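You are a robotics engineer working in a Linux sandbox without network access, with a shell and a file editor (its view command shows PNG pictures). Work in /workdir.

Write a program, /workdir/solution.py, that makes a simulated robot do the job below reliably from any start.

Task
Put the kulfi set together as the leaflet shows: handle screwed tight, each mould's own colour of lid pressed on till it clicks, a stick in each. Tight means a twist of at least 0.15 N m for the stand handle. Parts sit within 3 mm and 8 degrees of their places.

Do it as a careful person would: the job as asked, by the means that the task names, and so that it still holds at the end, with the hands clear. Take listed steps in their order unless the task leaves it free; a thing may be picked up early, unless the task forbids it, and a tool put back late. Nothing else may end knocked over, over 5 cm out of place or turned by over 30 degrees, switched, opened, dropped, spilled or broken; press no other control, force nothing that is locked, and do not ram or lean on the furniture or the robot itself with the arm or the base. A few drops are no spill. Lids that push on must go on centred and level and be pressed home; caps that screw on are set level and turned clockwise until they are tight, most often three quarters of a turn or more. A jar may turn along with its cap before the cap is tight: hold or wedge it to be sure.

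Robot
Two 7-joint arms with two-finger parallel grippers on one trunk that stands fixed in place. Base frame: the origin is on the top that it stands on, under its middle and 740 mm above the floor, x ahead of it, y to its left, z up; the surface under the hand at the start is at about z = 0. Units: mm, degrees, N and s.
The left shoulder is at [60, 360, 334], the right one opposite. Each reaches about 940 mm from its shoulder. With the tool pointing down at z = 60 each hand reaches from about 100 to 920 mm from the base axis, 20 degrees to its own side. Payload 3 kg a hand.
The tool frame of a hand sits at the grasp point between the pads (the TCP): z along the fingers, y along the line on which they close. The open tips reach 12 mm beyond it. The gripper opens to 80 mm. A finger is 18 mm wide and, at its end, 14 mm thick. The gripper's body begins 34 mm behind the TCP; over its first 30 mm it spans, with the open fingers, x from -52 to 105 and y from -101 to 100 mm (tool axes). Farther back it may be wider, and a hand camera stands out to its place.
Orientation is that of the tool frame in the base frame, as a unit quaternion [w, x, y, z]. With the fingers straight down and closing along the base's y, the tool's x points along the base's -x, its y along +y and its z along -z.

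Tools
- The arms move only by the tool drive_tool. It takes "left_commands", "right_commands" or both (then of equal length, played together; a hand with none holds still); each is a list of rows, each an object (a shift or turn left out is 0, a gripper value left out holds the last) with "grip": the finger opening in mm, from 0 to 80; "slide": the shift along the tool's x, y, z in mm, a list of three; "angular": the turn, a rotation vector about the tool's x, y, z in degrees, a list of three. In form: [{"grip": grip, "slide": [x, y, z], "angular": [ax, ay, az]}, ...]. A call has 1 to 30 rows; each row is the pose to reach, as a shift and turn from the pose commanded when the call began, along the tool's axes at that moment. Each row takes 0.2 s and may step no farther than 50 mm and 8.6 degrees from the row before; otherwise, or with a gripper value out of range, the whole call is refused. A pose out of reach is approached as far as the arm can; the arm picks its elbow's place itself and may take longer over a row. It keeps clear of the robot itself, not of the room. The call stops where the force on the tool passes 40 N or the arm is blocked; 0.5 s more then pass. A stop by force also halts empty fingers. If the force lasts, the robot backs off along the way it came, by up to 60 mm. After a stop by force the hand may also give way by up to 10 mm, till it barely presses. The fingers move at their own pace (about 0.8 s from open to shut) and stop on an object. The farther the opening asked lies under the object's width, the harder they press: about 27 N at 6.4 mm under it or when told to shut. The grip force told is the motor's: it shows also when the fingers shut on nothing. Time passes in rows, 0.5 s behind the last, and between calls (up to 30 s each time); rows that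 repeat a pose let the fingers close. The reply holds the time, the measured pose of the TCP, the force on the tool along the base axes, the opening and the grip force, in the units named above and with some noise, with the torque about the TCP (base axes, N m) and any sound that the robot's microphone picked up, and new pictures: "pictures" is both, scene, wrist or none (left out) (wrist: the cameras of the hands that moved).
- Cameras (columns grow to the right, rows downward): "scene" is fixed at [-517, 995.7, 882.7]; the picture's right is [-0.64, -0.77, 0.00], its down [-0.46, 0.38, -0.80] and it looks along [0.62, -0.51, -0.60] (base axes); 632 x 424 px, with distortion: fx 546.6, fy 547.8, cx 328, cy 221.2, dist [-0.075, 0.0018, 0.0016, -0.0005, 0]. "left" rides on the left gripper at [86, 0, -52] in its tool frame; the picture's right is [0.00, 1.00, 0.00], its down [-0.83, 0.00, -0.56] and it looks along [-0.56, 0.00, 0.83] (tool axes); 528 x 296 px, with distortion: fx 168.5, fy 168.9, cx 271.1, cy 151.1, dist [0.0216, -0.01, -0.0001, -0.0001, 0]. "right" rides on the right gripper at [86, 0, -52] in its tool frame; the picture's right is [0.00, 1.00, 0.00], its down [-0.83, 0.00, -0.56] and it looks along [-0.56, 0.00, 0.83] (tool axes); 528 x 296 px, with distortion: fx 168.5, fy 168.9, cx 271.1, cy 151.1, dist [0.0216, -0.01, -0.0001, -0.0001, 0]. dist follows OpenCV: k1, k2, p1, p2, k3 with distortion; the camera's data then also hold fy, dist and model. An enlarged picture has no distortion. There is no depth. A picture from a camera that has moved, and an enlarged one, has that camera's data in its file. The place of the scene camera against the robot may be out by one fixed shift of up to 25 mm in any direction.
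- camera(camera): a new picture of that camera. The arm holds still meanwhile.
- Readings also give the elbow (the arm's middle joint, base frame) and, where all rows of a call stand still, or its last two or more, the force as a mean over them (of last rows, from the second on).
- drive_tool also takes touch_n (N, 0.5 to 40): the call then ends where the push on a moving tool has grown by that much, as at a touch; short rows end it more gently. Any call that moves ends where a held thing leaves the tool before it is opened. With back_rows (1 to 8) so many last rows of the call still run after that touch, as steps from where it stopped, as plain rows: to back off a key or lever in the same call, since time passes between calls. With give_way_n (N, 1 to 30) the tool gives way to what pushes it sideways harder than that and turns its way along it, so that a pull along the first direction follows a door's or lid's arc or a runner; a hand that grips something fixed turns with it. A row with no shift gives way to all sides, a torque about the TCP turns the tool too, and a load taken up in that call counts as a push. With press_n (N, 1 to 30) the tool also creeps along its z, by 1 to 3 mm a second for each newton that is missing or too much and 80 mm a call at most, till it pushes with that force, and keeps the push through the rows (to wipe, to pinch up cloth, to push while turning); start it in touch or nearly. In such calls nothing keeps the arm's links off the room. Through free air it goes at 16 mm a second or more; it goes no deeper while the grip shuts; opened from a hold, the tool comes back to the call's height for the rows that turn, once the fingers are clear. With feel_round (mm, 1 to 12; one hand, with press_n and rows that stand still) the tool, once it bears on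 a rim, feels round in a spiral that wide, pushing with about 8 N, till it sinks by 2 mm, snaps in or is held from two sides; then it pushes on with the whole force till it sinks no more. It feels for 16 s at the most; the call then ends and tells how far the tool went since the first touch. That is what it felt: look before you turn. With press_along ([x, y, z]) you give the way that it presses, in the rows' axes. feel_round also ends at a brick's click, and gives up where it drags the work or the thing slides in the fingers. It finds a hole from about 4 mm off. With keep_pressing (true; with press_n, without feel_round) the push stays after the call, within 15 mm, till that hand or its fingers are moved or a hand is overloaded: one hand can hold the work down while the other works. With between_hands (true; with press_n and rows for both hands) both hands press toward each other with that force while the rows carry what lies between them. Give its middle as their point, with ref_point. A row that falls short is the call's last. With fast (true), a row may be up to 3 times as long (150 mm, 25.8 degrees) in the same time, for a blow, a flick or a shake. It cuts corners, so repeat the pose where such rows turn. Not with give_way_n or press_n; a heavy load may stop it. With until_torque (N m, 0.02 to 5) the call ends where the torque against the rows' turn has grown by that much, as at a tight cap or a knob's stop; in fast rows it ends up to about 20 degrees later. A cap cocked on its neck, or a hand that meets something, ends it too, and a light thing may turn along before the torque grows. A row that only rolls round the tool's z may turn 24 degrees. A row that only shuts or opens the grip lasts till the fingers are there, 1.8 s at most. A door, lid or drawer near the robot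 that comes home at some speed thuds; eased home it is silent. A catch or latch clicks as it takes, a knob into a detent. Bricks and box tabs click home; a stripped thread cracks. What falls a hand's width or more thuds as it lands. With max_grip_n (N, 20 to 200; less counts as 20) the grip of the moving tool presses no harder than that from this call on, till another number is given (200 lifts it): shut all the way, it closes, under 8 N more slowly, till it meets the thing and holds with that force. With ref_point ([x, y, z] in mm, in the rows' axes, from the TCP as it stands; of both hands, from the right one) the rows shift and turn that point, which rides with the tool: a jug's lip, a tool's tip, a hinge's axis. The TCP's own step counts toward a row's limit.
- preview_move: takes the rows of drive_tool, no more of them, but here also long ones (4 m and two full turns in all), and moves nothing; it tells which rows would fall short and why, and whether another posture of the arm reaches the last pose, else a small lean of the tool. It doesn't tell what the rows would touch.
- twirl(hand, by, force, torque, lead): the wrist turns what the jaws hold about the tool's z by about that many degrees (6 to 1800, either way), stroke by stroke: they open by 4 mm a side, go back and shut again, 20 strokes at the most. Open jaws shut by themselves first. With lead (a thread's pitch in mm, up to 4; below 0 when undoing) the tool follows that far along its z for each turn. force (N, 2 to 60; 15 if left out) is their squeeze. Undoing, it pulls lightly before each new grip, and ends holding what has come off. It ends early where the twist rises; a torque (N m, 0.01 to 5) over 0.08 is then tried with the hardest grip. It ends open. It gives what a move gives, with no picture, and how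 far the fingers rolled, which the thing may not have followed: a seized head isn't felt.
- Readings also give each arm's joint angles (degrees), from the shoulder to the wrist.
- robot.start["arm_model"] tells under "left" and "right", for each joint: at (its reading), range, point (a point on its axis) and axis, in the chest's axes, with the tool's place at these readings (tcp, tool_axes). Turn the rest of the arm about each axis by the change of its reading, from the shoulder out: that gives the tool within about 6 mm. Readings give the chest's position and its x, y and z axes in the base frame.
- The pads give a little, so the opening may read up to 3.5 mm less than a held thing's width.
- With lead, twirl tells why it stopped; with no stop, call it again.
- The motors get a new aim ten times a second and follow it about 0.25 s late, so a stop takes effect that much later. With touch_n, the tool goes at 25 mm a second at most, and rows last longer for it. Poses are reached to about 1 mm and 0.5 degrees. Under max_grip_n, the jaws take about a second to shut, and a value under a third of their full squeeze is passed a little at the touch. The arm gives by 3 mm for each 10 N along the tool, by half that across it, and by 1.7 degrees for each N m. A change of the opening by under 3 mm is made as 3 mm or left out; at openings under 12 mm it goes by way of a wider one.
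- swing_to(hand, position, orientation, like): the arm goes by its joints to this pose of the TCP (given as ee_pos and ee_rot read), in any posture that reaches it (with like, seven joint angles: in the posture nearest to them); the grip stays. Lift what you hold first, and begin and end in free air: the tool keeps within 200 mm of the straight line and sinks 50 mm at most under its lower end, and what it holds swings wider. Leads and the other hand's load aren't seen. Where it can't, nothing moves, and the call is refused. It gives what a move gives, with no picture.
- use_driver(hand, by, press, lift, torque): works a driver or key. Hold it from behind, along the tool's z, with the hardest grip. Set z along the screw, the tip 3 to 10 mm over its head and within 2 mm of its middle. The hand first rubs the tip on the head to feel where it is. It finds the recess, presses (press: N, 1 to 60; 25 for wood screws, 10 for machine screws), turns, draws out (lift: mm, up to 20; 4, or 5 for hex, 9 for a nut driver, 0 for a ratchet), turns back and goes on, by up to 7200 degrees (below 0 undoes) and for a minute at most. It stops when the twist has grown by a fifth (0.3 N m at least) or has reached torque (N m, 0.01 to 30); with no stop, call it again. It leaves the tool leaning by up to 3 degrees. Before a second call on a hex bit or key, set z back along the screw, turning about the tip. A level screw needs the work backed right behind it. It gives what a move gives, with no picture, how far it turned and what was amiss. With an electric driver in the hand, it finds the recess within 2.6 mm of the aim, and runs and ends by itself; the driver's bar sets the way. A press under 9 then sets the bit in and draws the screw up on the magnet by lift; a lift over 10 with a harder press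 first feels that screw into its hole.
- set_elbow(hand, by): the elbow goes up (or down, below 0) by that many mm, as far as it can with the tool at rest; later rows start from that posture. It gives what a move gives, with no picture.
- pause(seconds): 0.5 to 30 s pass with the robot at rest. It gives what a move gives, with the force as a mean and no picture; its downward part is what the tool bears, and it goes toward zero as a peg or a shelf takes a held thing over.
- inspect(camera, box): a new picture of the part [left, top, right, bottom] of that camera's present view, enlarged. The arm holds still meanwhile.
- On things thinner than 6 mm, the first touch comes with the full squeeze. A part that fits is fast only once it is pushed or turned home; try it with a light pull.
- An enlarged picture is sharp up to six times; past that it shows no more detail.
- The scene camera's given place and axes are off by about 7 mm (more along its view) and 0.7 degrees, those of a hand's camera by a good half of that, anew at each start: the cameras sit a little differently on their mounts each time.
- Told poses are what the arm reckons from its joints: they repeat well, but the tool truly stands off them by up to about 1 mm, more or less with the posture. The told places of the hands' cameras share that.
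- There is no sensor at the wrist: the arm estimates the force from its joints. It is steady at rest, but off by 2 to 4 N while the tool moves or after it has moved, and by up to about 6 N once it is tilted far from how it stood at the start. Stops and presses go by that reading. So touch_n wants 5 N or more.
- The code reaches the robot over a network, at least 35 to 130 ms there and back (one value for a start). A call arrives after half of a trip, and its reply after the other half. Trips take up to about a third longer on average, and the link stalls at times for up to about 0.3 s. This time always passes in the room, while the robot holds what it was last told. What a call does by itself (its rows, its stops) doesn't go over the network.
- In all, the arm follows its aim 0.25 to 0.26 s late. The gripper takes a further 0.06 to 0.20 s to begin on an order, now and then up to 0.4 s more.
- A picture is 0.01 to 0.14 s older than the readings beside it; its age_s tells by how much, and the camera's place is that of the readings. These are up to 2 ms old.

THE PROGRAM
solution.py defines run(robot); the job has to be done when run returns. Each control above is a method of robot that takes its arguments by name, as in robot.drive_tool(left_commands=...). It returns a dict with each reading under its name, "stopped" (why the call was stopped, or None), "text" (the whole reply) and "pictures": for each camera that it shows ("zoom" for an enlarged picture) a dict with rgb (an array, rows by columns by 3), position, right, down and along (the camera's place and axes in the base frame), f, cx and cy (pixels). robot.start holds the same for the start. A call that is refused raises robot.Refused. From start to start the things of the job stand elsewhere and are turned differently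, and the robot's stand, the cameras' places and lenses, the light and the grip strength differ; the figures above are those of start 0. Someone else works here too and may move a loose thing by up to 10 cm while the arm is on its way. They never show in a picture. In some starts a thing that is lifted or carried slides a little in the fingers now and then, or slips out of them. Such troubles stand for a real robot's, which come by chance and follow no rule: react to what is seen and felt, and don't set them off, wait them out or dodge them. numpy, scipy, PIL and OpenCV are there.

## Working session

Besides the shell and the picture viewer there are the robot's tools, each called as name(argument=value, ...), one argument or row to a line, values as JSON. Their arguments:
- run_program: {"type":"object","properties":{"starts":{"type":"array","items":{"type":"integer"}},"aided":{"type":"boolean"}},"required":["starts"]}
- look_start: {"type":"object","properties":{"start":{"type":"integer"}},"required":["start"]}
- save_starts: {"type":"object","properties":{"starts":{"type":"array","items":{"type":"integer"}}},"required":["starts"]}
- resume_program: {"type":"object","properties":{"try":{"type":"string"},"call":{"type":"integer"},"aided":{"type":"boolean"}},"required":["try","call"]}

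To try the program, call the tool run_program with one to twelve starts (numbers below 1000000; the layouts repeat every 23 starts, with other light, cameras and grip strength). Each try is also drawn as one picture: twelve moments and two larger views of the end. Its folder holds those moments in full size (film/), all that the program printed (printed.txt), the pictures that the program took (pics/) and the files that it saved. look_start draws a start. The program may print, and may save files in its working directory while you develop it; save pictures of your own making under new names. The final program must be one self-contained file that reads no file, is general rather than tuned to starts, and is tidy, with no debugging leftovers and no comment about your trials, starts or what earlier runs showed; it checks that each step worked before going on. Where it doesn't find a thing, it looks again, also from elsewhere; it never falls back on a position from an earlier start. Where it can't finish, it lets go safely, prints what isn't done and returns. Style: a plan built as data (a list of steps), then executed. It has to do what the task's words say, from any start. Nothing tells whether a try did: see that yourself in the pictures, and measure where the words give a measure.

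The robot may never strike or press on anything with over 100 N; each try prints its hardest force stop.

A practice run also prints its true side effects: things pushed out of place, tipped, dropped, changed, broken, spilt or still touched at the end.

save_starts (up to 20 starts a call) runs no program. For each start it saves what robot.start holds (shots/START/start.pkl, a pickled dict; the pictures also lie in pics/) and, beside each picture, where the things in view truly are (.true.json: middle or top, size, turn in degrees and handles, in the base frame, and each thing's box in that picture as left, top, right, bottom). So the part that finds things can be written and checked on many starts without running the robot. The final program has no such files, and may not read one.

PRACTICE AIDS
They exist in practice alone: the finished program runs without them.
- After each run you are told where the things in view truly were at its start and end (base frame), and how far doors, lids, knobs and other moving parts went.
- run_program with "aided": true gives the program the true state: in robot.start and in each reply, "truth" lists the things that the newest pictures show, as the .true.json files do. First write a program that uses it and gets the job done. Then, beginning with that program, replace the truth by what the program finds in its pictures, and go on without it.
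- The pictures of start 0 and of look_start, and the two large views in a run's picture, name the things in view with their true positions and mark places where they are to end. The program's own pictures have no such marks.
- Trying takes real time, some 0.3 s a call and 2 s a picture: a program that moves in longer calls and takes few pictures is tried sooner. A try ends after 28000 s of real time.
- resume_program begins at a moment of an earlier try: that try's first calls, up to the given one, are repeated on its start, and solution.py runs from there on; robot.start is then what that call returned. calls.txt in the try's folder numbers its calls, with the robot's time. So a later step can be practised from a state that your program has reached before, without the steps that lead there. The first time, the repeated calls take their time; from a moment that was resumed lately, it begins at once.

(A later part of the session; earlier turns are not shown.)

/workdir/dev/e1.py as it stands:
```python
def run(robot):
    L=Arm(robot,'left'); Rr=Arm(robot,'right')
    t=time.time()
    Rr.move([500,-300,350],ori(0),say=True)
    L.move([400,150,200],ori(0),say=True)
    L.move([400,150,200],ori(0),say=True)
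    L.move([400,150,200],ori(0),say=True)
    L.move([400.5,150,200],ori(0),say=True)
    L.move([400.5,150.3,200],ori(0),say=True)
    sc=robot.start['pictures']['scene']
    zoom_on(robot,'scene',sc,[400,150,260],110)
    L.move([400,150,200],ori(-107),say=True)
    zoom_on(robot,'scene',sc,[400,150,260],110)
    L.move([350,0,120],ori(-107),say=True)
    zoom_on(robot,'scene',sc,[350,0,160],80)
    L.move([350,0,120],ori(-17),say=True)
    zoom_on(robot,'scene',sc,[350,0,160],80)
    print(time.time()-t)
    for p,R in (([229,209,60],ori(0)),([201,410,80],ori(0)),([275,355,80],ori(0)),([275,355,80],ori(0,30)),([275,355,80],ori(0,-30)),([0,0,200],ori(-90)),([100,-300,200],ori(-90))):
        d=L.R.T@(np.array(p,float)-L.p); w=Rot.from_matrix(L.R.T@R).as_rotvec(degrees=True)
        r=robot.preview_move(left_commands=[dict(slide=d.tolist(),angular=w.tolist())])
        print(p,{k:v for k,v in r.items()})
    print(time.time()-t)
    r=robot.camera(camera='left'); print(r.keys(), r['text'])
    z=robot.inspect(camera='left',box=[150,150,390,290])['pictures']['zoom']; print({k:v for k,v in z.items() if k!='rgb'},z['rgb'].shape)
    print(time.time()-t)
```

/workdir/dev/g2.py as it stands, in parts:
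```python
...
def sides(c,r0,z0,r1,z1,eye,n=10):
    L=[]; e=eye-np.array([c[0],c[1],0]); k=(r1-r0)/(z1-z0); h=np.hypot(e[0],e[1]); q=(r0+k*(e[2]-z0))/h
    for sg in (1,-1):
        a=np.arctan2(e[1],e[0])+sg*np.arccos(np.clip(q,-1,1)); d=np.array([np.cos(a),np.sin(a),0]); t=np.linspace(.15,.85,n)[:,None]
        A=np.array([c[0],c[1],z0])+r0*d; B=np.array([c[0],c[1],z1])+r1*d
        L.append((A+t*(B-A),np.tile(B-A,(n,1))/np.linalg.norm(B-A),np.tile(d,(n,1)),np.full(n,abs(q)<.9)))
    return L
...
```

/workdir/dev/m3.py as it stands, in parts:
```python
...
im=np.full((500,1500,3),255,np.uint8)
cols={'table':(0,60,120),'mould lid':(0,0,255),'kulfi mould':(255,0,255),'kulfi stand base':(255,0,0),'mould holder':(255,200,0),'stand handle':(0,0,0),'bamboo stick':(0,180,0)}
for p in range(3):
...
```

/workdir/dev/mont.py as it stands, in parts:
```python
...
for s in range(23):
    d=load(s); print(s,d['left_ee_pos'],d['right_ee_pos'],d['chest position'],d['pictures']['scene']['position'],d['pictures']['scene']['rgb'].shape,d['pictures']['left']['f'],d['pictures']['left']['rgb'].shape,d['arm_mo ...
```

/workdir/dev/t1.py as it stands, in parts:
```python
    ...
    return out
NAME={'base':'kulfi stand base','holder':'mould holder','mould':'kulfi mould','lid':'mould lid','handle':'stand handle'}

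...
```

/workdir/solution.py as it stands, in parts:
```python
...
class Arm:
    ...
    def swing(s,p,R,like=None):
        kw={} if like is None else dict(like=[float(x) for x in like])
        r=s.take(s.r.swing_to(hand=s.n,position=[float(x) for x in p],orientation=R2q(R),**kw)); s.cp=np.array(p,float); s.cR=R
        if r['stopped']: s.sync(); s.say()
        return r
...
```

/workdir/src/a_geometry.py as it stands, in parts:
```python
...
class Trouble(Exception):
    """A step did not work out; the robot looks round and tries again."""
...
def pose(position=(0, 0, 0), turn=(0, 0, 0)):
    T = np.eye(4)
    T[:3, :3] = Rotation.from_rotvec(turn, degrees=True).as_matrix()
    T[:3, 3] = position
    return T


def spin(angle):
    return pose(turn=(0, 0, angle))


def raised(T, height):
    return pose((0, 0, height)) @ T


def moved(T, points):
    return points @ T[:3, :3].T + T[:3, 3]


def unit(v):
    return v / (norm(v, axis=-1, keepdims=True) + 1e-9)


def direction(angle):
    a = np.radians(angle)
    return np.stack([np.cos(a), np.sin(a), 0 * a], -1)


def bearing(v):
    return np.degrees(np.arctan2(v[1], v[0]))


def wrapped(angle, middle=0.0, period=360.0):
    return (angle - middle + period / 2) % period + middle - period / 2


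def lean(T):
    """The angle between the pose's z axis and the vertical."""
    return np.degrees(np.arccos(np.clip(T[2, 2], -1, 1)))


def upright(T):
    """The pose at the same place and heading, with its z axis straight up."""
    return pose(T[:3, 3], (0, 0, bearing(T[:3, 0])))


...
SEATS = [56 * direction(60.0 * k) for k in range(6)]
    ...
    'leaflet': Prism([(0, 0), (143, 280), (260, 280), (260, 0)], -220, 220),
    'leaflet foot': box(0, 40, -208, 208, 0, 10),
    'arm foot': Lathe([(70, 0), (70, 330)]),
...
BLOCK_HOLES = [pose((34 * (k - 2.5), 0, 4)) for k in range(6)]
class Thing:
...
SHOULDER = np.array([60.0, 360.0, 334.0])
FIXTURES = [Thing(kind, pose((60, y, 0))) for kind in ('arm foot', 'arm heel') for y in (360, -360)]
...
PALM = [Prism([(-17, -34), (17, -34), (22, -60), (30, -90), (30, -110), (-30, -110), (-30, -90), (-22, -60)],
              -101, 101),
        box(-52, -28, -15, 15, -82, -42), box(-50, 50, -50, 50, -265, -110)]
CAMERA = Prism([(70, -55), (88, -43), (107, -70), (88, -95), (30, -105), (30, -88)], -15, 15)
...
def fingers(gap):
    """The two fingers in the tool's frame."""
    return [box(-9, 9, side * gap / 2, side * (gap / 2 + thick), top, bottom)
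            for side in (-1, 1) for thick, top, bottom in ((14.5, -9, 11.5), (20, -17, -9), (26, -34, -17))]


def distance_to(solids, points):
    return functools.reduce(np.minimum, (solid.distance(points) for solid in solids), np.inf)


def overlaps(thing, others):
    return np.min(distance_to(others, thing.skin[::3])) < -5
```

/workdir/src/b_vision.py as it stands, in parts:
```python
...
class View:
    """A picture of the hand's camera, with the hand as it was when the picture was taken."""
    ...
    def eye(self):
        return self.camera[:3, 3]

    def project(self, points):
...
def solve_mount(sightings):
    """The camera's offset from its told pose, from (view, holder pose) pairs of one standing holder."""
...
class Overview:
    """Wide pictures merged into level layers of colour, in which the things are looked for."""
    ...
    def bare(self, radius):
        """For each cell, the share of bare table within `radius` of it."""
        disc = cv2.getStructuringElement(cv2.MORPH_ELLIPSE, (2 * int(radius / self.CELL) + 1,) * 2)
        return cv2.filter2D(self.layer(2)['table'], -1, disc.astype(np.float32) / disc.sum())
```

```bash
cd /workdir/src; cat > c_arm.py <<'E'
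# -------------------------------------------------------------------------------------- the arm

def hand_pose(place, yaw, tilt=0.0):
    """The fingers point down; with a tilt above zero, the camera's side of the hand is lifted."""
    return pose(place, (0, 0, yaw)) @ pose(turn=(0, 180 + tilt, 0))


def polar(T):
    """Azimuth, radius and height about the shoulder; then yaw against the azimuth, roll and tilt."""
    out = T[:3, 3] - SHOULDER
    yaw, roll, pitch = Rotation.from_matrix(T[:3, :3]).as_euler('ZXY', degrees=True)
    return np.array([bearing(out), norm(out[:2]), T[2, 3], wrapped(yaw - bearing(out), -45), roll,
                     wrapped(pitch - 180)])


def from_polar(c):
    T = pose(SHOULDER * (1, 1, 0) + c[1] * direction(c[0]) + (0, 0, c[2]))
    T[:3, :3] = Rotation.from_euler('ZXY', (c[0] + c[3], c[4], c[5] + 180), degrees=True).as_matrix()
    return T


def eased(steps):
    """Shares of a way that takes so many full steps, with a gentle start and stop."""
    count = int(np.ceil(steps)) + 2
    speeds = np.minimum(np.minimum(np.arange(count) + 1, count - np.arange(count)), 3)
    return np.cumsum(speeds) / speeds.sum()


def sweep(start, end, step=42.0, turn=7.5):
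    """Poses from start to end, in an arc about the shoulder."""
    a, b = polar(start), polar(end)
    d = b - a
    length = norm([np.radians(d[0]) * max(a[1], b[1]), d[1], d[2]])
    angle = norm([d[0] + d[3], d[4], d[5]])
    return [from_polar(a + share * d) for share in eased(max(length / step, angle / turn))]


def in_reach(T):
    """A rough test that neither the elbow nor the wrist's roll is near its limit."""
    axis = T[:3, 2]
    heel = T[:3, 3] - 207 * axis
    to_elbow = SHOULDER + (0, 0, 300) - heel
    wrist = heel + 88 * unit(to_elbow - (to_elbow @ axis) * axis)
    roll = wrapped(bearing(T[:3, 1]) - 90 - bearing(heel - SHOULDER), -45)
    return 218 < norm(wrist - SHOULDER) < 690 and -170 < roll < 80


class Arm:
    """Drives one arm by absolute poses. `aim` is the pose commanded, `pose` the one measured."""

    def __init__(self, robot, side):
        self.robot, self.side = robot, side
        self.load = self.hold = None
        self.read(robot.start)
        self.aim = self.pose
        self.lens, self.mount = robot.start['pictures'][side], np.eye(4)
        self.in_hand = inv(self.pose) @ View(self.lens, self.mount, np.eye(4), self.gap).told

    def read(self, reply):
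        w, x, y, z = reply[f'{self.side}_ee_rot']
        self.pose = pose(reply[f'{self.side}_ee_pos'], Rotation.from_quat((x, y, z, w)).as_rotvec(degrees=True))
        self.gap, self.joints = reply[f'{self.side}_finger_gap'], reply[f'{self.side}_joint angles']
        self.push, self.twist = reply[f'{self.side}_force'][2], reply[f'{self.side}_wrist_torque'][2]
        self.text = reply.get('text', '')
        if self.load:
            self.load.T = self.pose @ self.hold
        return reply.get('stopped')

    def rows(self, path):
        rows, last = [], np.zeros(3)
        for T in path:
            step = inv(self.aim) @ T
            turn = Rotation.from_matrix(step[:3, :3]).as_rotvec(degrees=True)
            last = min(turn, turn - 360 * unit(turn), key=lambda option: norm(option - last))
            rows.append({'slide': step[:3, 3].tolist(), 'angular': last.tolist()})
        return rows

    def can_follow(self, path):
        rows = self.rows(path)[::-(len(path) // 30 + 1)][::-1]
        return 'fall short' not in self.robot.preview_move(**{f'{self.side}_commands': rows})['text']

    def drive(self, path, gap=None, **options):
        """Follow the poses, one a row. Returns why the arm stopped early, or None."""
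        while path:
            rows = self.rows(path[:30])
            jumps = norm(np.diff([row['angular'] for row in rows], axis=0), axis=1) > 8.5
            rows = rows[:jumps.argmax() + 1] if jumps.any() else rows
            if gap is not None:
                rows[0]['grip'] = gap
            stopped = self.read(self.robot.drive_tool(**{f'{self.side}_commands': rows}, **options))
            self.aim, path = path[len(rows) - 1], path[len(rows):]
            if stopped or norm(self.aim[:3, 3] - self.pose[:3, 3]) > 12:
                self.aim = self.pose
                return stopped or 'fell short'
        return None

    def follow(self, path, gap=None, **options):
        stopped = self.drive(path, gap, **options)
        if stopped:
            raise Trouble(f'the arm stopped: {stopped}')

    def move(self, goal, **options):
        self.follow(sweep(self.aim, goal), **options)

    def grip(self, gap, **options):
        self.read(self.robot.drive_tool(**{f'{self.side}_commands': [{'grip': gap}]}, **options))

    def settle(self):
        """Where stops have left the arm's own aim off ours, command ours anew."""
        off = inv(self.aim) @ self.pose
        if norm(off[:3, 3]) > 0.8 or Rotation.from_matrix(off[:3, :3]).magnitude() > np.radians(0.4):
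            x, y, z, w = Rotation.from_matrix(self.aim[:3, :3]).as_quat().tolist()
            self.read(self.robot.swing_to(hand=self.side, position=self.aim[:3, 3].tolist(),
                                          orientation=[w, x, y, z], like=list(self.joints)))

    def view(self, picture):
        return View(picture, self.mount, self.in_hand, self.gap)

    def look(self):
        return self.view(self.robot.camera(camera=self.side)['pictures'][self.side])

    def look_at(self, things, margin=12):
        """An enlarged picture that holds the things."""
        wide = self.view(self.lens)
        wide.camera = self.pose @ self.in_hand @ self.mount
        pixels = wide.project(np.concatenate([thing.skin for thing in things]))
        low = np.clip(pixels.min(0) - margin, 0, wide.size - 50)
        high = np.clip(pixels.max(0) + margin, low + 50, wide.size)
        reply = self.robot.inspect(camera=self.side, box=[int(edge) for edge in (*low, *high)])
        return self.view(reply['pictures']['zoom'])


# ------------------------------------------------------------------------------------- planning

class Room:
    """Measures how near the hand, with its load, comes to things."""

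    def __init__(self, things, gap, load=()):
        self.cloud = np.concatenate([thing.skin for thing in things])
        self.solids, self.load = fingers(round(gap)) + PALM + [CAMERA] + list(load), load
        self.corners = np.concatenate([part.corners for part in PALM + [CAMERA]] + [t.skin for t in load])

    def clearance(self, T):
        points = moved(inv(T), self.cloud)
        points = points[(abs(points - (0, 0, -70)) < (140, 120, 215)).all(1)]
        return min(distance_to(self.solids, points).min(initial=30), moved(T, self.corners)[:, 2].min() - 3)

    def sight(self, T, target):
        """How near anything comes to the line from the hand's camera to the target."""
        line = moved(T, np.array([86.0, 0, -52])) - target
        along = np.clip((self.cloud - target) @ line / (line @ line), 0.15, 1)
        return norm(self.cloud - target - along[:, None] * line, axis=1).min()

    def rate(self, T, hover, target, least):
        """The cost of coming straight down to T: infinite if it can't be done with `least` to spare."""
        if not (in_reach(T) and in_reach(raised(T, hover))):
            return np.inf
        gap = self.clearance(T)
        if gap >= least:
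            gap = min(gap, *(self.clearance(raised(T, height)) for height in (15, 35, hover)))
        if gap < least:
            return np.inf
        _, _, _, yaw, _, tilt = polar(T)
        hidden = max(0, 14 - self.sight(raised(T, hover), target))
        return max(0, 10 - gap) + hidden / 4 + abs(yaw + 10) / 80 + abs(tilt) / 12

    def route(self, start, goal):
        """A way up, across and down that is clear of things and no higher than it has to be."""
        a, b = polar(start), polar(goal)
        detours = [(0.5, 0.5, 0.5), (1, 0, 0), (0, 1, 1), (0.5, 0, 0), (0.5, 1, 1), (1, 0, 1), (0, 1, 0)]
        for margin, z in itertools.product((12, 3), np.arange(max(a[2], b[2]), 460, 20)):
            if min(self.clearance(raised(T, z - T[2, 3])) for T in (start, goal)) < margin:
                continue
            for around, out, turn in detours:
                via = a + (b - a) * (around, out, 0, turn, turn, turn)
                stops = [a, b] if around == out == turn else [a, via, b]
                stops = [from_polar(np.r_[c[:2], z, c[3:]]) for c in stops]
                across = (T for leg in zip(stops, stops[1:]) for T in sweep(*leg, 12, 5))
                if all(in_reach(T) and self.clearance(T) >= margin for T in across):
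                    stops = [start] + stops + [goal]
                    return [T for p, q in zip(stops, stops[1:]) if not np.allclose(p, q, atol=1e-3)
                            for T in sweep(p, q)] or [goal]
        return None


E
cat > d_job.py <<'E'
# -------------------------------------------------------------------------------------- the job

Part = namedtuple('Part', 'grip ledge width force tilt hover entry')
PARTS = {  # height of the grasp, of the face under the fingertips; the grasp's width and force; the most
    # tilt of the hand while fitting it; how far over its place it is measured, and first meets anything
    'holder': Part(20, 4, 28, 40, 55, 55, 30),
    'handle': Part(82, 0, 30, 40, 5, 50, 6),
    'mould': Part(85, 0, 37.5, 20, 30, 85, 42),
    'lid': Part(24, 13, 13.6, 30, 5, 60, 11),
    'stick': Part(116, 0, 6, 20, 55, 115, 90),
}
SEARCHES = {  # the poses in which a thing may stand, and the heights at which it is looked for
    'base': ([pose()], [2]),
    'holder': ([spin(a) for a in range(0, 60, 5)], [2]),
    'block': ([spin(a) for a in range(0, 180, 3)], [38]),
    'handle': ([pose()], [8, 38, 80]),
    'mould': ([pose()], [8, 38, 80]),
    'lid': ([pose()], [8]),
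}
PATTERN = ('pink', 'green', 'yellow') * 2  # anticlockwise, from the seat on the leaflet's right
KIT = [('base', 'white'), ('holder', 'white'), ('block', 'wood'), ('handle', 'black')]
KIT += [(kind, colour) for kind in ('mould', 'lid') for colour in PATTERN]
HOLDER_ON_BASE, HANDLE_ON_STUD, HANDLE_HOME, MOULD_ON_BASE, LID_ON_MOULD, STICK_IN_LID = 44, 70, 66, 6, 75, -71
STATIONS = [(70, 340, 320, 0, 0, 35), (30, 400, 320, 0, 0, 15), (5, 340, 320, 0, 0, 38),
            (-40, 400, 320, 0, 0, 15), (-62, 340, 320, 0, 0, 35), (-62, 340, 320, -70, 0, 20)]
MORE_STATIONS = [(-45, 500, 340, -30, 0, 20), (-25, 290, 300, 0, 0, 45), (0, 460, 360, 0, 0, 15),
                 (40, 290, 300, 0, 0, 45), (50, 480, 320, 0, 0, 15), (85, 330, 300, 0, 0, 35)]
HOVER = 60
SURE = 0.3


class Job:
    def __init__(self, robot):
        self.robot, self.arm = robot, Arm(robot, 'left')
        self.leaflet = self.block = self.overview = None
        self.stand = {}  # the base and what is fitted on it, by kind or by (kind, seat)
        self.loose, self.decoys = [], []
        self.turned = 0

    # ---- moving

    def things(self, but=()):
        known = FIXTURES + [self.leaflet, self.block, *self.stand.values(), *self.loose]
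        return [thing for thing in known if thing and thing not in but]

    def carried(self):
        return [self.arm.load] if self.arm.load else []

    def go(self, goals, hover=0, gap=None):
        """Go over the first of the goals that the arm can both get over and come down to."""
        arm = self.arm
        load = [Thing(thing.kind, arm.hold) for thing in self.carried()]
        room = Room(self.things(), max(arm.gap, gap or 0), load)
        for goal in itertools.islice(goals, 12):
            above = raised(goal, hover)
            path = room.route(arm.aim, above)
            if path and arm.can_follow(path + [goal]):
                arm.follow(path, gap)
                arm.settle()
                return goal
        raise Trouble('no way there')

    # ---- looking

    def survey(self):
        """Look round from above and take stock of everything loose; look from elsewhere for what is missing."""
        views = []
        for stations in (STATIONS, MORE_STATIONS):
            for station in sorted(stations, reverse=polar(self.arm.aim)[0] > 0):
                try:
                    self.go([from_polar(station)], gap=None if self.arm.load else 80)
                    views.append(self.arm.look())
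                except Trouble:
                    self.check_load()
            if views and not self.take_stock(views):
                return

    def take_stock(self, views):
        """Find the things in wide pictures. Returns what is missing."""
        overview = self.overview = Overview(views, self.carried())
        if not self.leaflet:
            stances = [spin(a) for a in range(-90, 91, 3)]
            feet = overview.guesses('leaflet foot', 'white', stances, [2], FIXTURES)
            self.leaflet = Thing('leaflet', feet[0][1].T) if feet else None
        self.loose = [thing for thing in self.loose if thing.kind == 'stick']
        taken, missing = self.things(), list(KIT)
        for thing in taken + self.carried():
            if (thing.kind, thing.colour) in missing:
                missing.remove((thing.kind, thing.colour))
        guesses = [guess for kind, colour in set(missing)
                   for guess in overview.guesses(kind, colour, *SEARCHES[kind], taken)]
        for likeness, thing in sorted(guesses, key=lambda guess: -guess[0]):
            likeness -= 0.25 * sum(norm(decoy.place - thing.place) < 15 for decoy in self.decoys)
            if likeness < 0.25 or (thing.kind, thing.colour) not in missing or overlaps(thing, self.things()):
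                continue
            missing.remove((thing.kind, thing.colour))
            if thing.kind == 'base':
                self.stand['base'] = thing
            elif thing.kind == 'block':
                self.block = thing
                self.loose += [Thing('stick', thing.T @ hole, 'wood') for hole in BLOCK_HOLES]
            else:
                self.loose.append(thing)
        return missing

    def measure(self, view, things, search, spread, frame=None):
        """Fit things to a picture, together; they stay where they were if it doesn't show them."""
        before = [thing.T for thing in things]
        frame = raised(things[0].T, things[0].shape.bounds[1, 2] / 2) if frame is None else frame
        if fit(view, things, self.things(but=things) + [t for t in self.carried() if t not in things],
               frame, search, spread) < SURE:
            for thing, T in zip(things, before):
                thing.T = T
            return False
        return True

    def measure_standing(self, view, things, reach=8.0, turn=0.0):
        return self.measure(view, things, (reach, reach, 0, 0, 0, turn),
                            (reach, reach, 0.4, 0.02, 0.02, turn + 0.01))

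    def measure_load(self, view):
        """Find how the load sits in the fingers now."""
        arm = self.arm
        twist = 4 if arm.load.kind == 'holder' else 0
        frame = pose(view.hand[:3, 3], (0, 0, bearing(view.hand[:3, 1]) - 90))
        arm.load.T = view.hand @ arm.hold
        found = self.measure(view, [arm.load], (4, 1, 7, 0, 8, twist), (1.2, 0.4, 2, 0.4, 2, twist + 0.01), frame)
        arm.hold = inv(view.hand) @ arm.load.T
        return found

    def look_over(self, target, distance, yaws=(0, -30, 30, -60, 60, -90), tilts=(0, 15, 30, 45)):
        """Put the camera at a distance from the target, facing it."""
        room, goals = Room(self.things(), 80), []
        for tilt, yaw in itertools.product(tilts, yaws):
            T = hand_pose((0, 0, 0), bearing(target - SHOULDER) + yaw, tilt)
            T = pose(target - moved(T @ self.arm.in_hand, np.array([0, -0.1, 1]) * distance)) @ T
            if in_reach(T) and room.clearance(T) > 20:
                goals.append(T)
        self.go(goals, gap=80)

    def look_over_stand(self, distance=190):
        """Measure the base and the holder on it from above."""
        base, holder = self.stand['base'], self.stand.get('holder')
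        self.look_over(base.place + (0, 0, 44 if holder else 0), distance)
        self.measure_stand(self.arm.look_at([base, holder or base]), 10, 8 if holder else 30)

    def measure_stand(self, view, reach, turn):
        base, holder = self.stand['base'], self.stand.get('holder')
        lead = holder or base
        before = lead.T
        if not self.measure_standing(view, [lead], reach, turn):
            raise Trouble('the stand is not where it was')
        for thing in self.stand.values():
            if thing is not lead:
                thing.T = lead.T @ inv(before) @ thing.T

    # ---- handling

    def check_load(self):
        arm = self.arm
        if arm.load and not -4.5 < arm.gap - PARTS[arm.load.kind].width < 2.5:
            lost, arm.load = arm.load, None
            raise Trouble(f'the {lost} is not in the fingers')

    def grasp_pose(self, thing, yaw, tilt):
        part = PARTS[thing.kind]
        tips = 11.5 * np.cos(np.radians(tilt)) + 9 * abs(np.sin(np.radians(tilt)))
        return hand_pose(thing.place + (0, 0, max(part.grip, part.ledge + tips + 0.8)), yaw, tilt)

    def grasps(self, thing, but=()):
        """The ways to take hold of a thing, each with its cost, the best first."""
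        room = Room(self.things(but=[thing, *but]), PARTS[thing.kind].width + 12)
        options = []
        for tilt, yaw in itertools.product((0, 15, 25, 35, 45, 52), range(0, 360, 12)):
            T = self.grasp_pose(thing, yaw, tilt)
            options.append((room.rate(T, HOVER, T[:3, 3], 3), T))
        return sorted((option for option in options if option[0] < np.inf), key=lambda option: option[0])

    def placings(self, thing, hold, target, but=()):
        """The poses of the hand that bring a thing, so held, to the target; each with its cost, the best first."""
        part = PARTS[thing.kind]
        room = Room(self.things(but=[thing, *but]), part.width + 7)
        options = []
        for angle in range(0, 360, 60 if thing.kind == 'holder' else 6):
            T = target @ spin(angle) @ inv(hold)
            options.append((room.rate(T, part.hover, target[:3, 3] + (0, 0, part.entry), 1), T))
        return sorted((option for option in options if option[0] < np.inf), key=lambda option: option[0])

    def take_hold(self, thing, goals, measure):
        """Go over the thing, measure it, come down and shut the fingers on it."""
        arm, part = self.arm, PARTS[thing.kind]
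        goal = self.go(goals, HOVER, part.width + 12)
        measure()
        goal = self.grasp_pose(thing, bearing(goal[:3, 1]) - 90, polar(goal)[5])
        arm.follow(sweep(arm.aim, raised(goal, 28)))
        arm.follow([raised(goal, height) for height in (22, 16, 10, 5, 2, 0)], touch_n=10)
        arm.grip(0, max_grip_n=part.force)
        if not -4.5 < arm.gap - part.width < 2.5:
            self.let_go(part.width + 12)
            raise Trouble(f'the fingers missed the {thing}')

    def let_go(self, gap, rise=HOVER):
        self.arm.load = None
        self.arm.grip(gap)
        self.arm.move(raised(self.arm.aim, rise))

    def pick(self, thing, goals):
        arm = self.arm

        def measure():
            if not self.measure_standing(arm.look_at([thing]), [thing], turn=6 * (thing.kind == 'holder')):
                self.decoys.append(thing)
                raise Trouble(f'the {thing} is not where it was')

        self.take_hold(thing, goals, measure)
        self.loose.remove(thing)
        arm.load, arm.hold = thing, inv(arm.pose) @ thing.T
        arm.hold[1, 3] = 0
        arm.follow(sweep(arm.aim, raised(arm.aim, 55 if thing.kind == 'stick' else 25), step=12))
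        self.check_load()

    def lower(self, goal, entry):
        """Feel the way down to the goal. Returns how far over it the hand met something."""
        arm, heights = self.arm, [entry + 5]
        while heights[-1] > -7:
            heights.append(heights[-1] - (4.5 if 20 < heights[-1] < entry - 6 else 1.5))
        arm.follow(sweep(arm.aim, raised(goal, heights[0]), step=20))
        arm.drive([raised(goal, height) for height in heights[1:]], touch_n=7)
        self.check_load()
        height = arm.pose[2, 3] - goal[2, 3]
        arm.aim = raised(goal, height)
        return height

    def free_spots(self, near, avoid=()):
        """Places on the bare table, in easy reach and well clear of things."""
        points = self.overview.points(2)[::3, ::3]
        radius = norm((points - SHOULDER)[..., :2], axis=-1)
        room = np.minimum(distance_to(self.things(), points), self.leaflet.distance(points) - 40)
        for place in avoid:
            room = np.minimum(room, norm((points - place)[..., :2], axis=-1) - 86)
        room -= near.shape.radius
        cost = 0.05 * norm(points - near.place, axis=-1) + np.maximum(0, 60 - room) + abs(radius - 400) / 15
        cost[(radius < 325) | (radius > 600) | (room < 8) | (self.overview.bare(150)[::3, ::3] < 0.4)] = np.inf
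        for _ in range(8):
            spot = points.reshape(-1, 3)[cost.argmin()] * (1, 1, 0)
            if cost.min() < np.inf:
                yield pose(spot)
            cost[norm(points - spot, axis=-1) < 45] = np.inf

    def set_down(self, avoid=()):
        """Stand the load on a free spot of the table."""
        arm, thing = self.arm, self.arm.load
        part = PARTS[thing.kind]
        goals = (T for spot in self.free_spots(thing, avoid) for _, T in self.placings(thing, arm.hold, spot)[:2])
        goal = self.go(goals, 30)
        spot = upright(goal @ arm.hold)
        self.measure_load(arm.look_at([thing]))
        self.lower(self.steer(spot), 6)
        thing.T = upright(pose((0, 0, -thing.place[2])) @ thing.T)
        self.loose.append(thing)
        self.let_go(part.width + 12)
        return thing

    def steer(self, target, period=None):
        """The pose of the hand that brings the load to the target with the least turn about its axis."""
        off = bearing((inv(target) @ self.arm.aim @ self.arm.hold)[:3, 0])
        return target @ spin(off if period is None else period * round(off / period)) @ inv(self.arm.hold)

    def fetch(self, kind, colour, target, but=()):
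        """Take up a part so that it can be brought to the target, by way of a free spot if need be."""
        arm, part = self.arm, PARTS[kind]

        def fitting_cost(thing, hold):
            tilt = abs(polar(target @ inv(hold))[5])
            options = self.placings(thing, hold, target, but) if tilt <= part.tilt else []
            return options[0][0] if options else np.inf

        for _ in range(3):
            if arm.load and (arm.load.kind, arm.load.colour) == (kind, colour):
                if fitting_cost(arm.load, arm.hold) < np.inf:
                    return
            if arm.load:
                self.set_down()
            choices = [(thing, self.grasps(thing)) for thing in self.loose
                       if (thing.kind, thing.colour) == (kind, colour)]
            choices = [choice for choice in choices if choice[1]]
            if not choices:
                raise Trouble(f'no {kind} can be taken')
            thing, grasps = min(choices, key=lambda choice: choice[1][0][0])
            grasps = grasps[:60 if kind == 'holder' else 10]
            self.pick(thing, [T for _, T in sorted(
                grasps, key=lambda grasp: grasp[0] + min(12, fitting_cost(thing, inv(grasp[1]) @ thing.T)))])
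        raise Trouble(f'the {kind} cannot be brought to its place')

    def bring(self, target, supports, measure, leeway=(-3, 2.5)):
        """Carry the load over its place, measure both, and lower it till it rests there."""
        arm, thing = self.arm, self.arm.load
        part, period = PARTS[thing.kind], 60 if thing.kind == 'holder' else None
        options = self.placings(thing, arm.hold, target(), supports)
        if thing.kind == 'handle':
            options.sort(key=lambda option: abs(polar(option[1])[3] - 50))
        self.go((T for _, T in options), part.hover)
        for nudge in ((0, 0, 0), (0, 0, 0), (1.2, 0, 0), (-0.6, 1, 0), (-0.6, -1, 0)):
            for _ in range(3):
                self.check_load()
                view = arm.look_at([thing] + supports)
                self.measure_load(view)
                measure(view)
                goal = pose(nudge) @ self.steer(target(), period)
                change = inv(arm.aim) @ raised(goal, part.hover)
                arm.move(raised(goal, part.hover))
                if lean(change) < 3 and norm(change[:3, 3]) < 7:
                    break
            if leeway[0] < self.lower(goal, part.entry) < leeway[1]:
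                return goal
            arm.move(raised(goal, part.hover))
        raise Trouble(f'the {thing} does not go into its place')

    def leave(self, key, target):
        """Let go of the load in its place on the stand, and rise."""
        thing = self.stand[key] = self.arm.load
        thing.T = target @ spin(bearing((inv(target) @ thing.T)[:3, 0]))
        self.let_go(PARTS[thing.kind].width + 7)
        return thing

    def confirm(self, key, sway=0.0):
        """See that a part stands where it was left."""
        thing = self.stand[key]
        frame = pose((*thing.place[:2], 92))
        before = thing.T
        seen = self.measure(self.arm.look_at([thing]), [thing], (3, 3, 0, sway, sway, 0),
                            (1.5, 1.5, 0.7, sway + 0.4, sway + 0.4, 0.01), frame)
        if not seen or norm((inv(frame) @ thing.T @ inv(before) @ frame)[:3, 3]) > 3.5:
            del self.stand[key]
            raise Trouble(f'the {thing} is not in its place')

    # ---- the steps

    def park_right_arm(self):
        arm = Arm(self.robot, 'right')
        for goal in (np.r_[arm.aim[:2, 3], 430], np.array([295, -275, 700])):
            way = goal - arm.aim[:3, 3]
            arm.follow([pose(share * way) @ arm.aim for share in eased(norm(way) / 45)])

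    def find_parts(self):
        self.survey()
        if not (self.leaflet and self.block and self.stand):
            raise Trouble('the leaflet, the sticks or the base is not to be seen')

    def calibrate(self):
        """Learn how the camera sits on the hand, from the holder seen from several sides."""
        arm, sightings = self.arm, []
        holder = next((thing for thing in self.loose if thing.kind == 'holder'), None)
        if not holder:
            raise Trouble('the holder is not to be seen')
        for distance, yaws, tilts in ((320, (0, -25, 25), (0, 15, 30)), (220, (60, 40, 20), (0, 15, 30)),
                                      (220, (0, -20, 20), (25, 15)), (220, (-75, -55, -95), (0, 15, 30)),
                                      (220, (-140, -120, -100), (0, 15, 30))):
            self.look_over(holder.place, distance, yaws, tilts)
            view = arm.look_at([holder], 16)
            if not self.measure(view, [holder], (12, 12, 0, 0, 0, 4), (9, 9, 4, 1, 1, 4)):
                raise Trouble('the holder is not where it was')
            sightings.append((view, holder.T))
            holder.T = upright(raised(holder.T, -holder.place[2]))
        if np.ptp([T[:2, 3] for _, T in sightings], axis=0).max() > 14:
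            raise Trouble('the holder was moved')
        arm.mount = solve_mount(sightings)
        self.leaflet, self.block, self.stand, self.loose = None, None, {}, []
        self.take_stock([View(view.picture, arm.mount, arm.in_hand, view.gap) for view in self.overview.views])

    def seat_holder(self):
        arm = self.arm
        if arm.load:
            self.set_down()
        self.look_over_stand()
        base = self.stand['base']
        target = functools.partial(raised, base.T, HOLDER_ON_BASE)
        self.fetch('holder', 'white', target(), [base])
        self.bring(target, [base], lambda view: None)
        self.leave('holder', target())
        self.look_over_stand()

    def work_spot(self):
        """Where the stand is best worked on, and the loose things in the straight way there."""
        start = self.stand['base'].place
        others = self.things(but=self.stand.values())
        movable = [thing for thing in self.loose if thing.kind != 'stick']
        points = self.overview.points(2)[::3, ::3].reshape(-1, 3)
        radius = norm((points - SHOULDER)[:, :2], axis=1)
        keep = (abs(radius - 440) < 75) & (self.overview.bare(150)[::3, ::3].ravel() > 0.3)
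        keep &= norm(points - start, axis=1) < 400
        points, radius = points[keep], radius[keep]
        ways = start + (0, 0, 2) + np.linspace(0.2, 1, 17)[:, None, None] * (points - start) * (1, 1, 0)
        blocked = np.array([thing.distance(ways).min(0) < 93 for thing in movable])
        cost = 60 * blocked.sum(0) + 0.03 * norm(points - start, axis=1) + 0.2 * np.maximum(0, 385 - radius)
        cost += 0.6 * np.maximum(0, 150 - self.leaflet.distance(points))
        cost += sum(0.4 * np.maximum(0, (125 if t.kind == 'lid' else 105) - t.distance(points)) for t in self.loose)
        cost += 1000 * (distance_to([t for t in others if t not in movable], ways).min(0) < 88)
        best = cost.argmin()
        return points[best] * (1, 1, 0), [thing for thing, hit in zip(movable, blocked[:, best]) if hit]

    def slide_stand(self):
        """Slide the stand by its hub to where the hand can work on it from straight above."""
        arm, base, holder = self.arm, self.stand['base'], self.stand['holder']
        if arm.load:
            self.set_down()
        spot, in_the_way = self.work_spot()
        for thing in in_the_way:
            self.pick(thing, [T for _, T in self.grasps(thing)])
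            self.set_down(avoid=np.linspace(base.place, spot, 9))
        for _ in range(4):
            way = (spot - base.place) * (1, 1, 0)
            if norm(way) < 12:
                break
            room = Room(self.things(but=[base, holder]), 44)

            def share_of_way(T):
                steps = ((s, pose(s * way) @ T) for s in np.linspace(0.1, 1, 10))
                return next((s - 0.1 for s, U in steps if room.rate(U, HOVER, U[:3, 3], 6) == np.inf), 1)

            grasps = sorted(self.grasps(holder, [base])[:30], key=lambda g: g[0] - 10 * share_of_way(g[1]))
            self.take_hold(holder, [T for _, T in grasps], lambda: self.measure_stand(arm.look_at([holder]), 6, 4))
            way = way * share_of_way(arm.aim)
            before = arm.pose
            stopped = arm.drive([pose(share * way) @ raised(arm.aim, 1) for share in eased(norm(way) / 14)])
            for thing in (base, holder):
                thing.T = pose((arm.pose - before)[:3, 3] * (1, 1, 0)) @ thing.T
            self.let_go(PARTS['holder'].width + 12)
            if stopped:
                raise Trouble(f'the stand does not slide: {stopped}')
        else:
            raise Trouble('the stand does not get to the work spot')
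        right = bearing(self.leaflet.T[:3, 0]) - 90
        holder.T = holder.T @ spin(60 * round((right - bearing(holder.T[:3, 0])) / 60))
        base.T = raised(holder.T, -HOLDER_ON_BASE)
        self.look_over_stand()

    def turn_handle(self):
        """One clockwise stroke, pressing so that the stand can't turn along. Returns the twist at its end."""
        arm, handle = self.arm, self.stand['handle']
        start, axis = arm.aim, pose(handle.place)
        arm.follow([raised(start, -depth) for depth in (2, 4.5, 7)])
        rest, stroke = arm.twist, polar(start)[3] + 160
        path = [raised(axis @ spin(-angle) @ inv(axis) @ start, -7 - angle / 360)
                for angle in stroke * eased(stroke / 8.3)]
        stopped = arm.drive(path, until_torque=0.42)
        twist = arm.twist - rest
        self.turned += polar(start)[3] - polar(arm.pose)[3]
        if not stopped:
            arm.follow([raised(arm.aim, 7)])
        height = max(HANDLE_HOME, HANDLE_ON_STUD - self.turned / 360)
        handle.T = raised(self.stand['holder'].T, height - HOLDER_ON_BASE)
        self.let_go(PARTS['handle'].width + 12, 35)
        return twist

    def start_handle(self):
        holder = self.stand['holder']

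        def target():
            return raised(holder.T, HANDLE_ON_STUD - HOLDER_ON_BASE)

        self.fetch('handle', 'black', target(), [holder])
        self.bring(target, [holder], lambda view: self.measure_stand(view, 6, 3))
        self.stand['handle'], self.arm.load, self.turned = self.arm.load, None, 0
        self.turn_handle()

    def tighten_handle(self):
        arm, holder, handle = self.arm, self.stand['holder'], self.stand['handle']
        heading, twist = None, 0

        def measure():
            self.measure_stand(arm.look_at([holder, handle]), 6, 8)

        for _ in range(14):
            yaw = bearing(handle.place - SHOULDER) + 68
            self.go([self.grasp_pose(handle, yaw, 0)], 35, PARTS['handle'].width + 12)
            measure()
            if twist > 0.25 and abs(wrapped(bearing(holder.T[:3, 0]) - heading)) < 10:
                return
            heading = bearing(holder.T[:3, 0])
            goal = self.grasp_pose(handle, yaw, 0)
            arm.follow(sweep(arm.aim, raised(goal, 20)) + [raised(goal, height) for height in (12, 5, 0)])
            arm.grip(0, max_grip_n=PARTS['handle'].force)
            twist = self.turn_handle()
        raise Trouble('the handle does not get tight')

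    def put_mould(self, seat):
        holder = self.stand['holder']

        def target():
            return holder.T @ pose(SEATS[seat] + (0, 0, MOULD_ON_BASE - HOLDER_ON_BASE))

        self.fetch('mould', PATTERN[seat], target())
        self.bring(target, [holder], lambda view: self.measure_stand(view, 6, 3))
        self.leave(('mould', seat), target())
        self.confirm(('mould', seat))

    def put_on(self, kind, colour, support, height, leeway):
        """Bring a lid or a stick to its place on the part that takes it."""
        def target():
            top = moved(support.T, np.array([0, 0, support.shape.height]))
            return pose(top + (0, 0, height - support.shape.height))

        def measure(view):
            frame = pose(moved(support.T, np.array([0, 0, support.shape.height])))
            if not self.measure(view, [support], (4, 4, 0, 0, 0, 0), (2, 2, 0.4, 0.2, 0.2, 0.01), frame):
                raise Trouble('the stand is not where it was')

        self.fetch(kind, colour, target(), [support])
        return self.bring(target, [support], measure, leeway), target()

    def put_lid(self, seat):
        arm = self.arm
        goal, target = self.put_on('lid', PATTERN[seat], self.stand['mould', seat], LID_ON_MOULD, (-2, 5))
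        clicked = 'snap' in arm.text
        for force in (20, 28):
            if not clicked:
                arm.drive([raised(arm.aim, -depth) for depth in range(1, 17)], touch_n=force)
                clicked = 'snap' in arm.text
                arm.aim = raised(goal, arm.pose[2, 3] - goal[2, 3])
        if not clicked:
            arm.move(raised(goal, HOVER))
            raise Trouble('the lid does not click')
        self.leave(('lid', seat), target)
        self.confirm(('lid', seat))

    def put_stick(self, seat):
        _, target = self.put_on('stick', 'wood', self.stand['lid', seat], STICK_IN_LID, (-5, 4))
        self.leave(('stick', seat), target)
        self.confirm(('stick', seat), sway=4)

    def stand_back(self):
        self.go([from_polar(station) for station in STATIONS[1:]], gap=80)

    # ---- when things go wrong

    def recover(self):
        arm = self.arm
        try:
            self.check_load()
        except Trouble as trouble:
            print(trouble)
        if arm.aim[2, 3] < 200:
            arm.drive(sweep(arm.aim, raised(arm.aim, HOVER)))
        self.survey()

    def give_up(self):
        """Put down what is in the hand and leave the hand clear."""
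        for action in ([self.set_down] if self.arm.load else []) + [self.stand_back]:
            try:
                action()
            except (Trouble, self.robot.Refused) as trouble:
                print(trouble)


# ------------------------------------------------------------------------------------- the plan

Step = namedtuple('Step', 'name action arguments', defaults=[()])
PLAN = [
    Step('lift the right arm out of the way', Job.park_right_arm),
    Step('find the parts', Job.find_parts),
    Step('calibrate the camera', Job.calibrate),
    Step('seat the holder on the base', Job.seat_holder),
    Step('slide the stand into easy reach', Job.slide_stand),
    Step('start the handle on its stud', Job.start_handle),
    Step('screw the handle tight', Job.tighten_handle),
    *[Step(f'stand a {colour} mould in seat {k + 1}', Job.put_mould, (k,)) for k, colour in enumerate(PATTERN)],
    *[Step(f'press a {colour} lid on mould {k + 1}', Job.put_lid, (k,)) for k, colour in enumerate(PATTERN)],
    *[Step(f'put a stick in lid {k + 1}', Job.put_stick, (k,)) for k in range(6)],
    Step('take the hand clear', Job.stand_back),
]
TRIES = 4


def run(robot):
    job, to_do, failures = Job(robot), list(PLAN), dict.fromkeys(PLAN, 0)
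    while to_do and failures[to_do[0]] < TRIES:
        step = to_do[0]
        try:
            if failures[step]:
                job.recover()
            step.action(job, *step.arguments)
            to_do.pop(0)
        except (Trouble, robot.Refused) as trouble:
            print(f'{step.name}: {trouble}')
            failures[step] += 1
    if to_do:
        job.give_up()
        print('Not done: ' + '; '.join(step.name for step in to_do))
    else:
        print('The kulfi set is put together.')
E
cat > ../dev/dbg.py <<'E'


# ======== development diagnostics
import pickle, time, traceback
np.set_printoptions(precision=1, suppress=True, linewidth=220)
_log = open('log.txt', 'w'); _state = dict(t=0, n=0, truth=None, cpu=time.process_time()); _fits = []
_print = print
def log(*a): _log.write(f"{_state['t']:.0f} " + ' '.join(str(x) for x in a) + '\n'); _log.flush()
def print(*a): log('PRINT', *a); _print(*[str(x)[:160] for x in a])
_NAME = {'base':'kulfi stand base','holder':'mould holder','mould':'kulfi mould','lid':'mould lid','handle':'stand handle','stick':'bamboo stick'}
class _Robot:
    def __init__(s, r): s._r = r; s.start = r.start; s.Refused = r.Refused
    def __getattr__(s, name):
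        f = getattr(s._r, name)
        def call(**kw):
            try: r = f(**kw)
            except s.Refused as e: log('REFUSED', name, e); raise
            _state['n'] += 1; _state['t'] = r.get('time_s', _state['t'])
            if name in ('camera', 'inspect'): _state['truth'] = r.get('truth')
            heard = [l for l in r['text'].split('\n') if l.startswith('heard')]
            if r.get('stopped') or heard: log(f"  #{_state['n']} stop", str(r.get('stopped'))[:90], heard, 'z', r['left_ee_pos'][2], 'F', r['left_force'], 'gap', r['left_finger_gap'])
            if name == 'preview_move' and 'fall short' in r['text']: log('  preview', r['text'][:260].replace('\n', ' '))
            if name == 'swing_to': log('  settle')
            return r
        return call
def _truth(th):
    T = _state['truth']
    if not T or th.kind not in _NAME: return ''
    c = moved(th.T, th.shape.bounds.mean(0)); T = [t for t in T if t['name'] == _NAME[th.kind]]
    if not T: return ''
    t = min(T, key=lambda t: norm(t['centre'] - c))
    if norm(t['centre'] - c) > 25: return ''
    return f"| err {c - t['centre']} tilt {t['tilt']}" + (f" yaw {wrapped(bearing(th.T[:3,0]) - t['yaw'], 0, 60):.1f}" if th.kind in ('base', 'holder') else '')
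_fit = fit
def fit(view, things, others, frame, search, spread):
    T0 = [t.T for t in things]; q = _fit(view, things, others, frame, search, spread)
    d = inv(frame) @ things[0].T @ inv(T0[0]) @ frame; k = len(_fits)
    _fits.append(dict(n=_state['n'], picture=view.picture, camera=view.camera, hand=view.hand, gap=view.gap, things=[(t.kind, T, t.colour) for t, T in zip(things, T0)], after=[t.T for t in things], others=[(t.kind, t.T) for t in others], frame=frame, search=search, spread=spread, q=q))
    log(f"  fit{k} #{_state['n']} {things[0]} q={q:.2f} d={d[:3,3]} {Rotation.from_matrix(d[:3,:3]).as_rotvec(degrees=True)} {_truth(things[0])}")
    return q
def _wrap(cls, name, text):
    f = getattr(cls, name)
    def g(self, *a, **k):
        r = f(self, *a, **k); log(' ', name, text(self, r, *a)); return r
    setattr(cls, name, g)
_wrap(Job, 'go', lambda s, r, *a: f"{polar(r).round().astype(int)} q={np.round(s.arm.joints).astype(int)} off={s.arm.pose[:3,3]-s.arm.aim[:3,3]}")
_wrap(Job, 'lower', lambda s, r, *a: f'{r:.1f}')
_wrap(Job, 'take_hold', lambda s, r, th, *a: f'{th} at {th.place} gap {s.arm.gap}')
_wrap(Job, 'turn_handle', lambda s, r, *a: f'twist {r:.2f} turned {s.turned:.0f}')
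_wrap(Job, 'work_spot', lambda s, r, *a: f'{r[0]} {[str(t) for t in r[1]]} leaflet {s.leaflet.distance(r[0]):.0f}')
_wrap(Job, 'calibrate', lambda s, r, *a: f"{s.arm.mount[:3,3]} {Rotation.from_matrix(s.arm.mount[:3,:3]).as_rotvec(degrees=True).round(2).tolist()}")
_stocks = []
def _stock(s, r, views):
    _stocks.append(dict(n=_state['n'], views=[(v.picture, v.gap) for v in views], mount=s.arm.mount, in_hand=s.arm.in_hand, things=[(t.kind, t.T, t.colour) for t in s.things()]))
    return f'missing {r} ' + ' '.join(f"{t.kind[0]}{(t.colour or '-')[0]}({t.place[0]:.0f},{t.place[1]:.0f}{',L' if lean(t.T) > 30 else ''})" for t in s.things()[len(FIXTURES):] if t.kind != 'stick' or lean(t.T) > 30)
_wrap(Job, 'take_stock', _stock)
def _step(step):
    def action(job, *a):
        log(f"STEP #{_state['n']}", step.name, f"cpu {time.process_time() - _state['cpu']:.0f}"); return step.action(job, *a)
    return Step(step.name, action, step.arguments)
PLAN = [_step(s) for s in PLAN][:STOP_AFTER]
_run = run
def run(robot):
    try: _run(_Robot(robot))
    except Exception: log(traceback.format_exc()); raise
    finally: pickle.dump(dict(fits=_fits, stocks=_stocks), open('debug.pkl', 'wb'))
E
cat > ../dev/build <<'E'
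#!/bin/bash
cd /workdir; cat src/a_geometry.py src/b_vision.py src/c_arm.py src/d_job.py > src/all.py
if [ "$1" = final ]; then cp src/all.py solution.py; else (cat src/all.py; echo "STOP_AFTER = ${1:-99}"; cat dev/dbg.py) > solution.py; fi
python3 -m py_compile solution.py && wc -l src/all.py
E
chmod +x ../dev/build; cd ..; dev/build; python3 - <<'E'
import pickle
S=pickle.load(open('/workdir/shots/3/start.pkl','rb'))
print(list(S)); print(S['left_ee_pos'],S['left_ee_rot']); p=S['pictures']['left']; print({k:v for k,v in p.items() if k!='rgb'})
E
```

```text
1253 src/all.py
['stopped', 'text', 'time_s', 'left_ee_pos', 'left_ee_rot', 'left_force', 'left_wrist_torque', 'left_finger_gap', 'left_grasp_force', 'left_joint angles', 'left_elbow', 'right_ee_pos', 'right_ee_rot', 'right_force', 'right_wrist_torque', 'right_finger_gap', 'right_grasp_force', 'right_joint angles', 'right_elbow', 'chest position', 'chest axes', 'pictures', 'arm_model']
[359.6, 523.6, 259.9] [0.001, 0.0, 1.0, 0.001]
{'position': array([273. , 524. , 312.4]), 'right': array([9.e-04, 1.e+00, 3.e-04]), 'down': array([ 0.8266, -0.0009,  0.5628]), 'along': array([ 5.628e-01, -3.000e-04, -8.266e-01]), 'f': 168.5, 'cx': 271.1, 'cy': 151.1, 'fy': 168.9, 'dist': array([ 0.0216, -0.01  , -0.0001, -0.0001,  0.    ]), 'model': 'radial', 'age_s': 0.1}
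```

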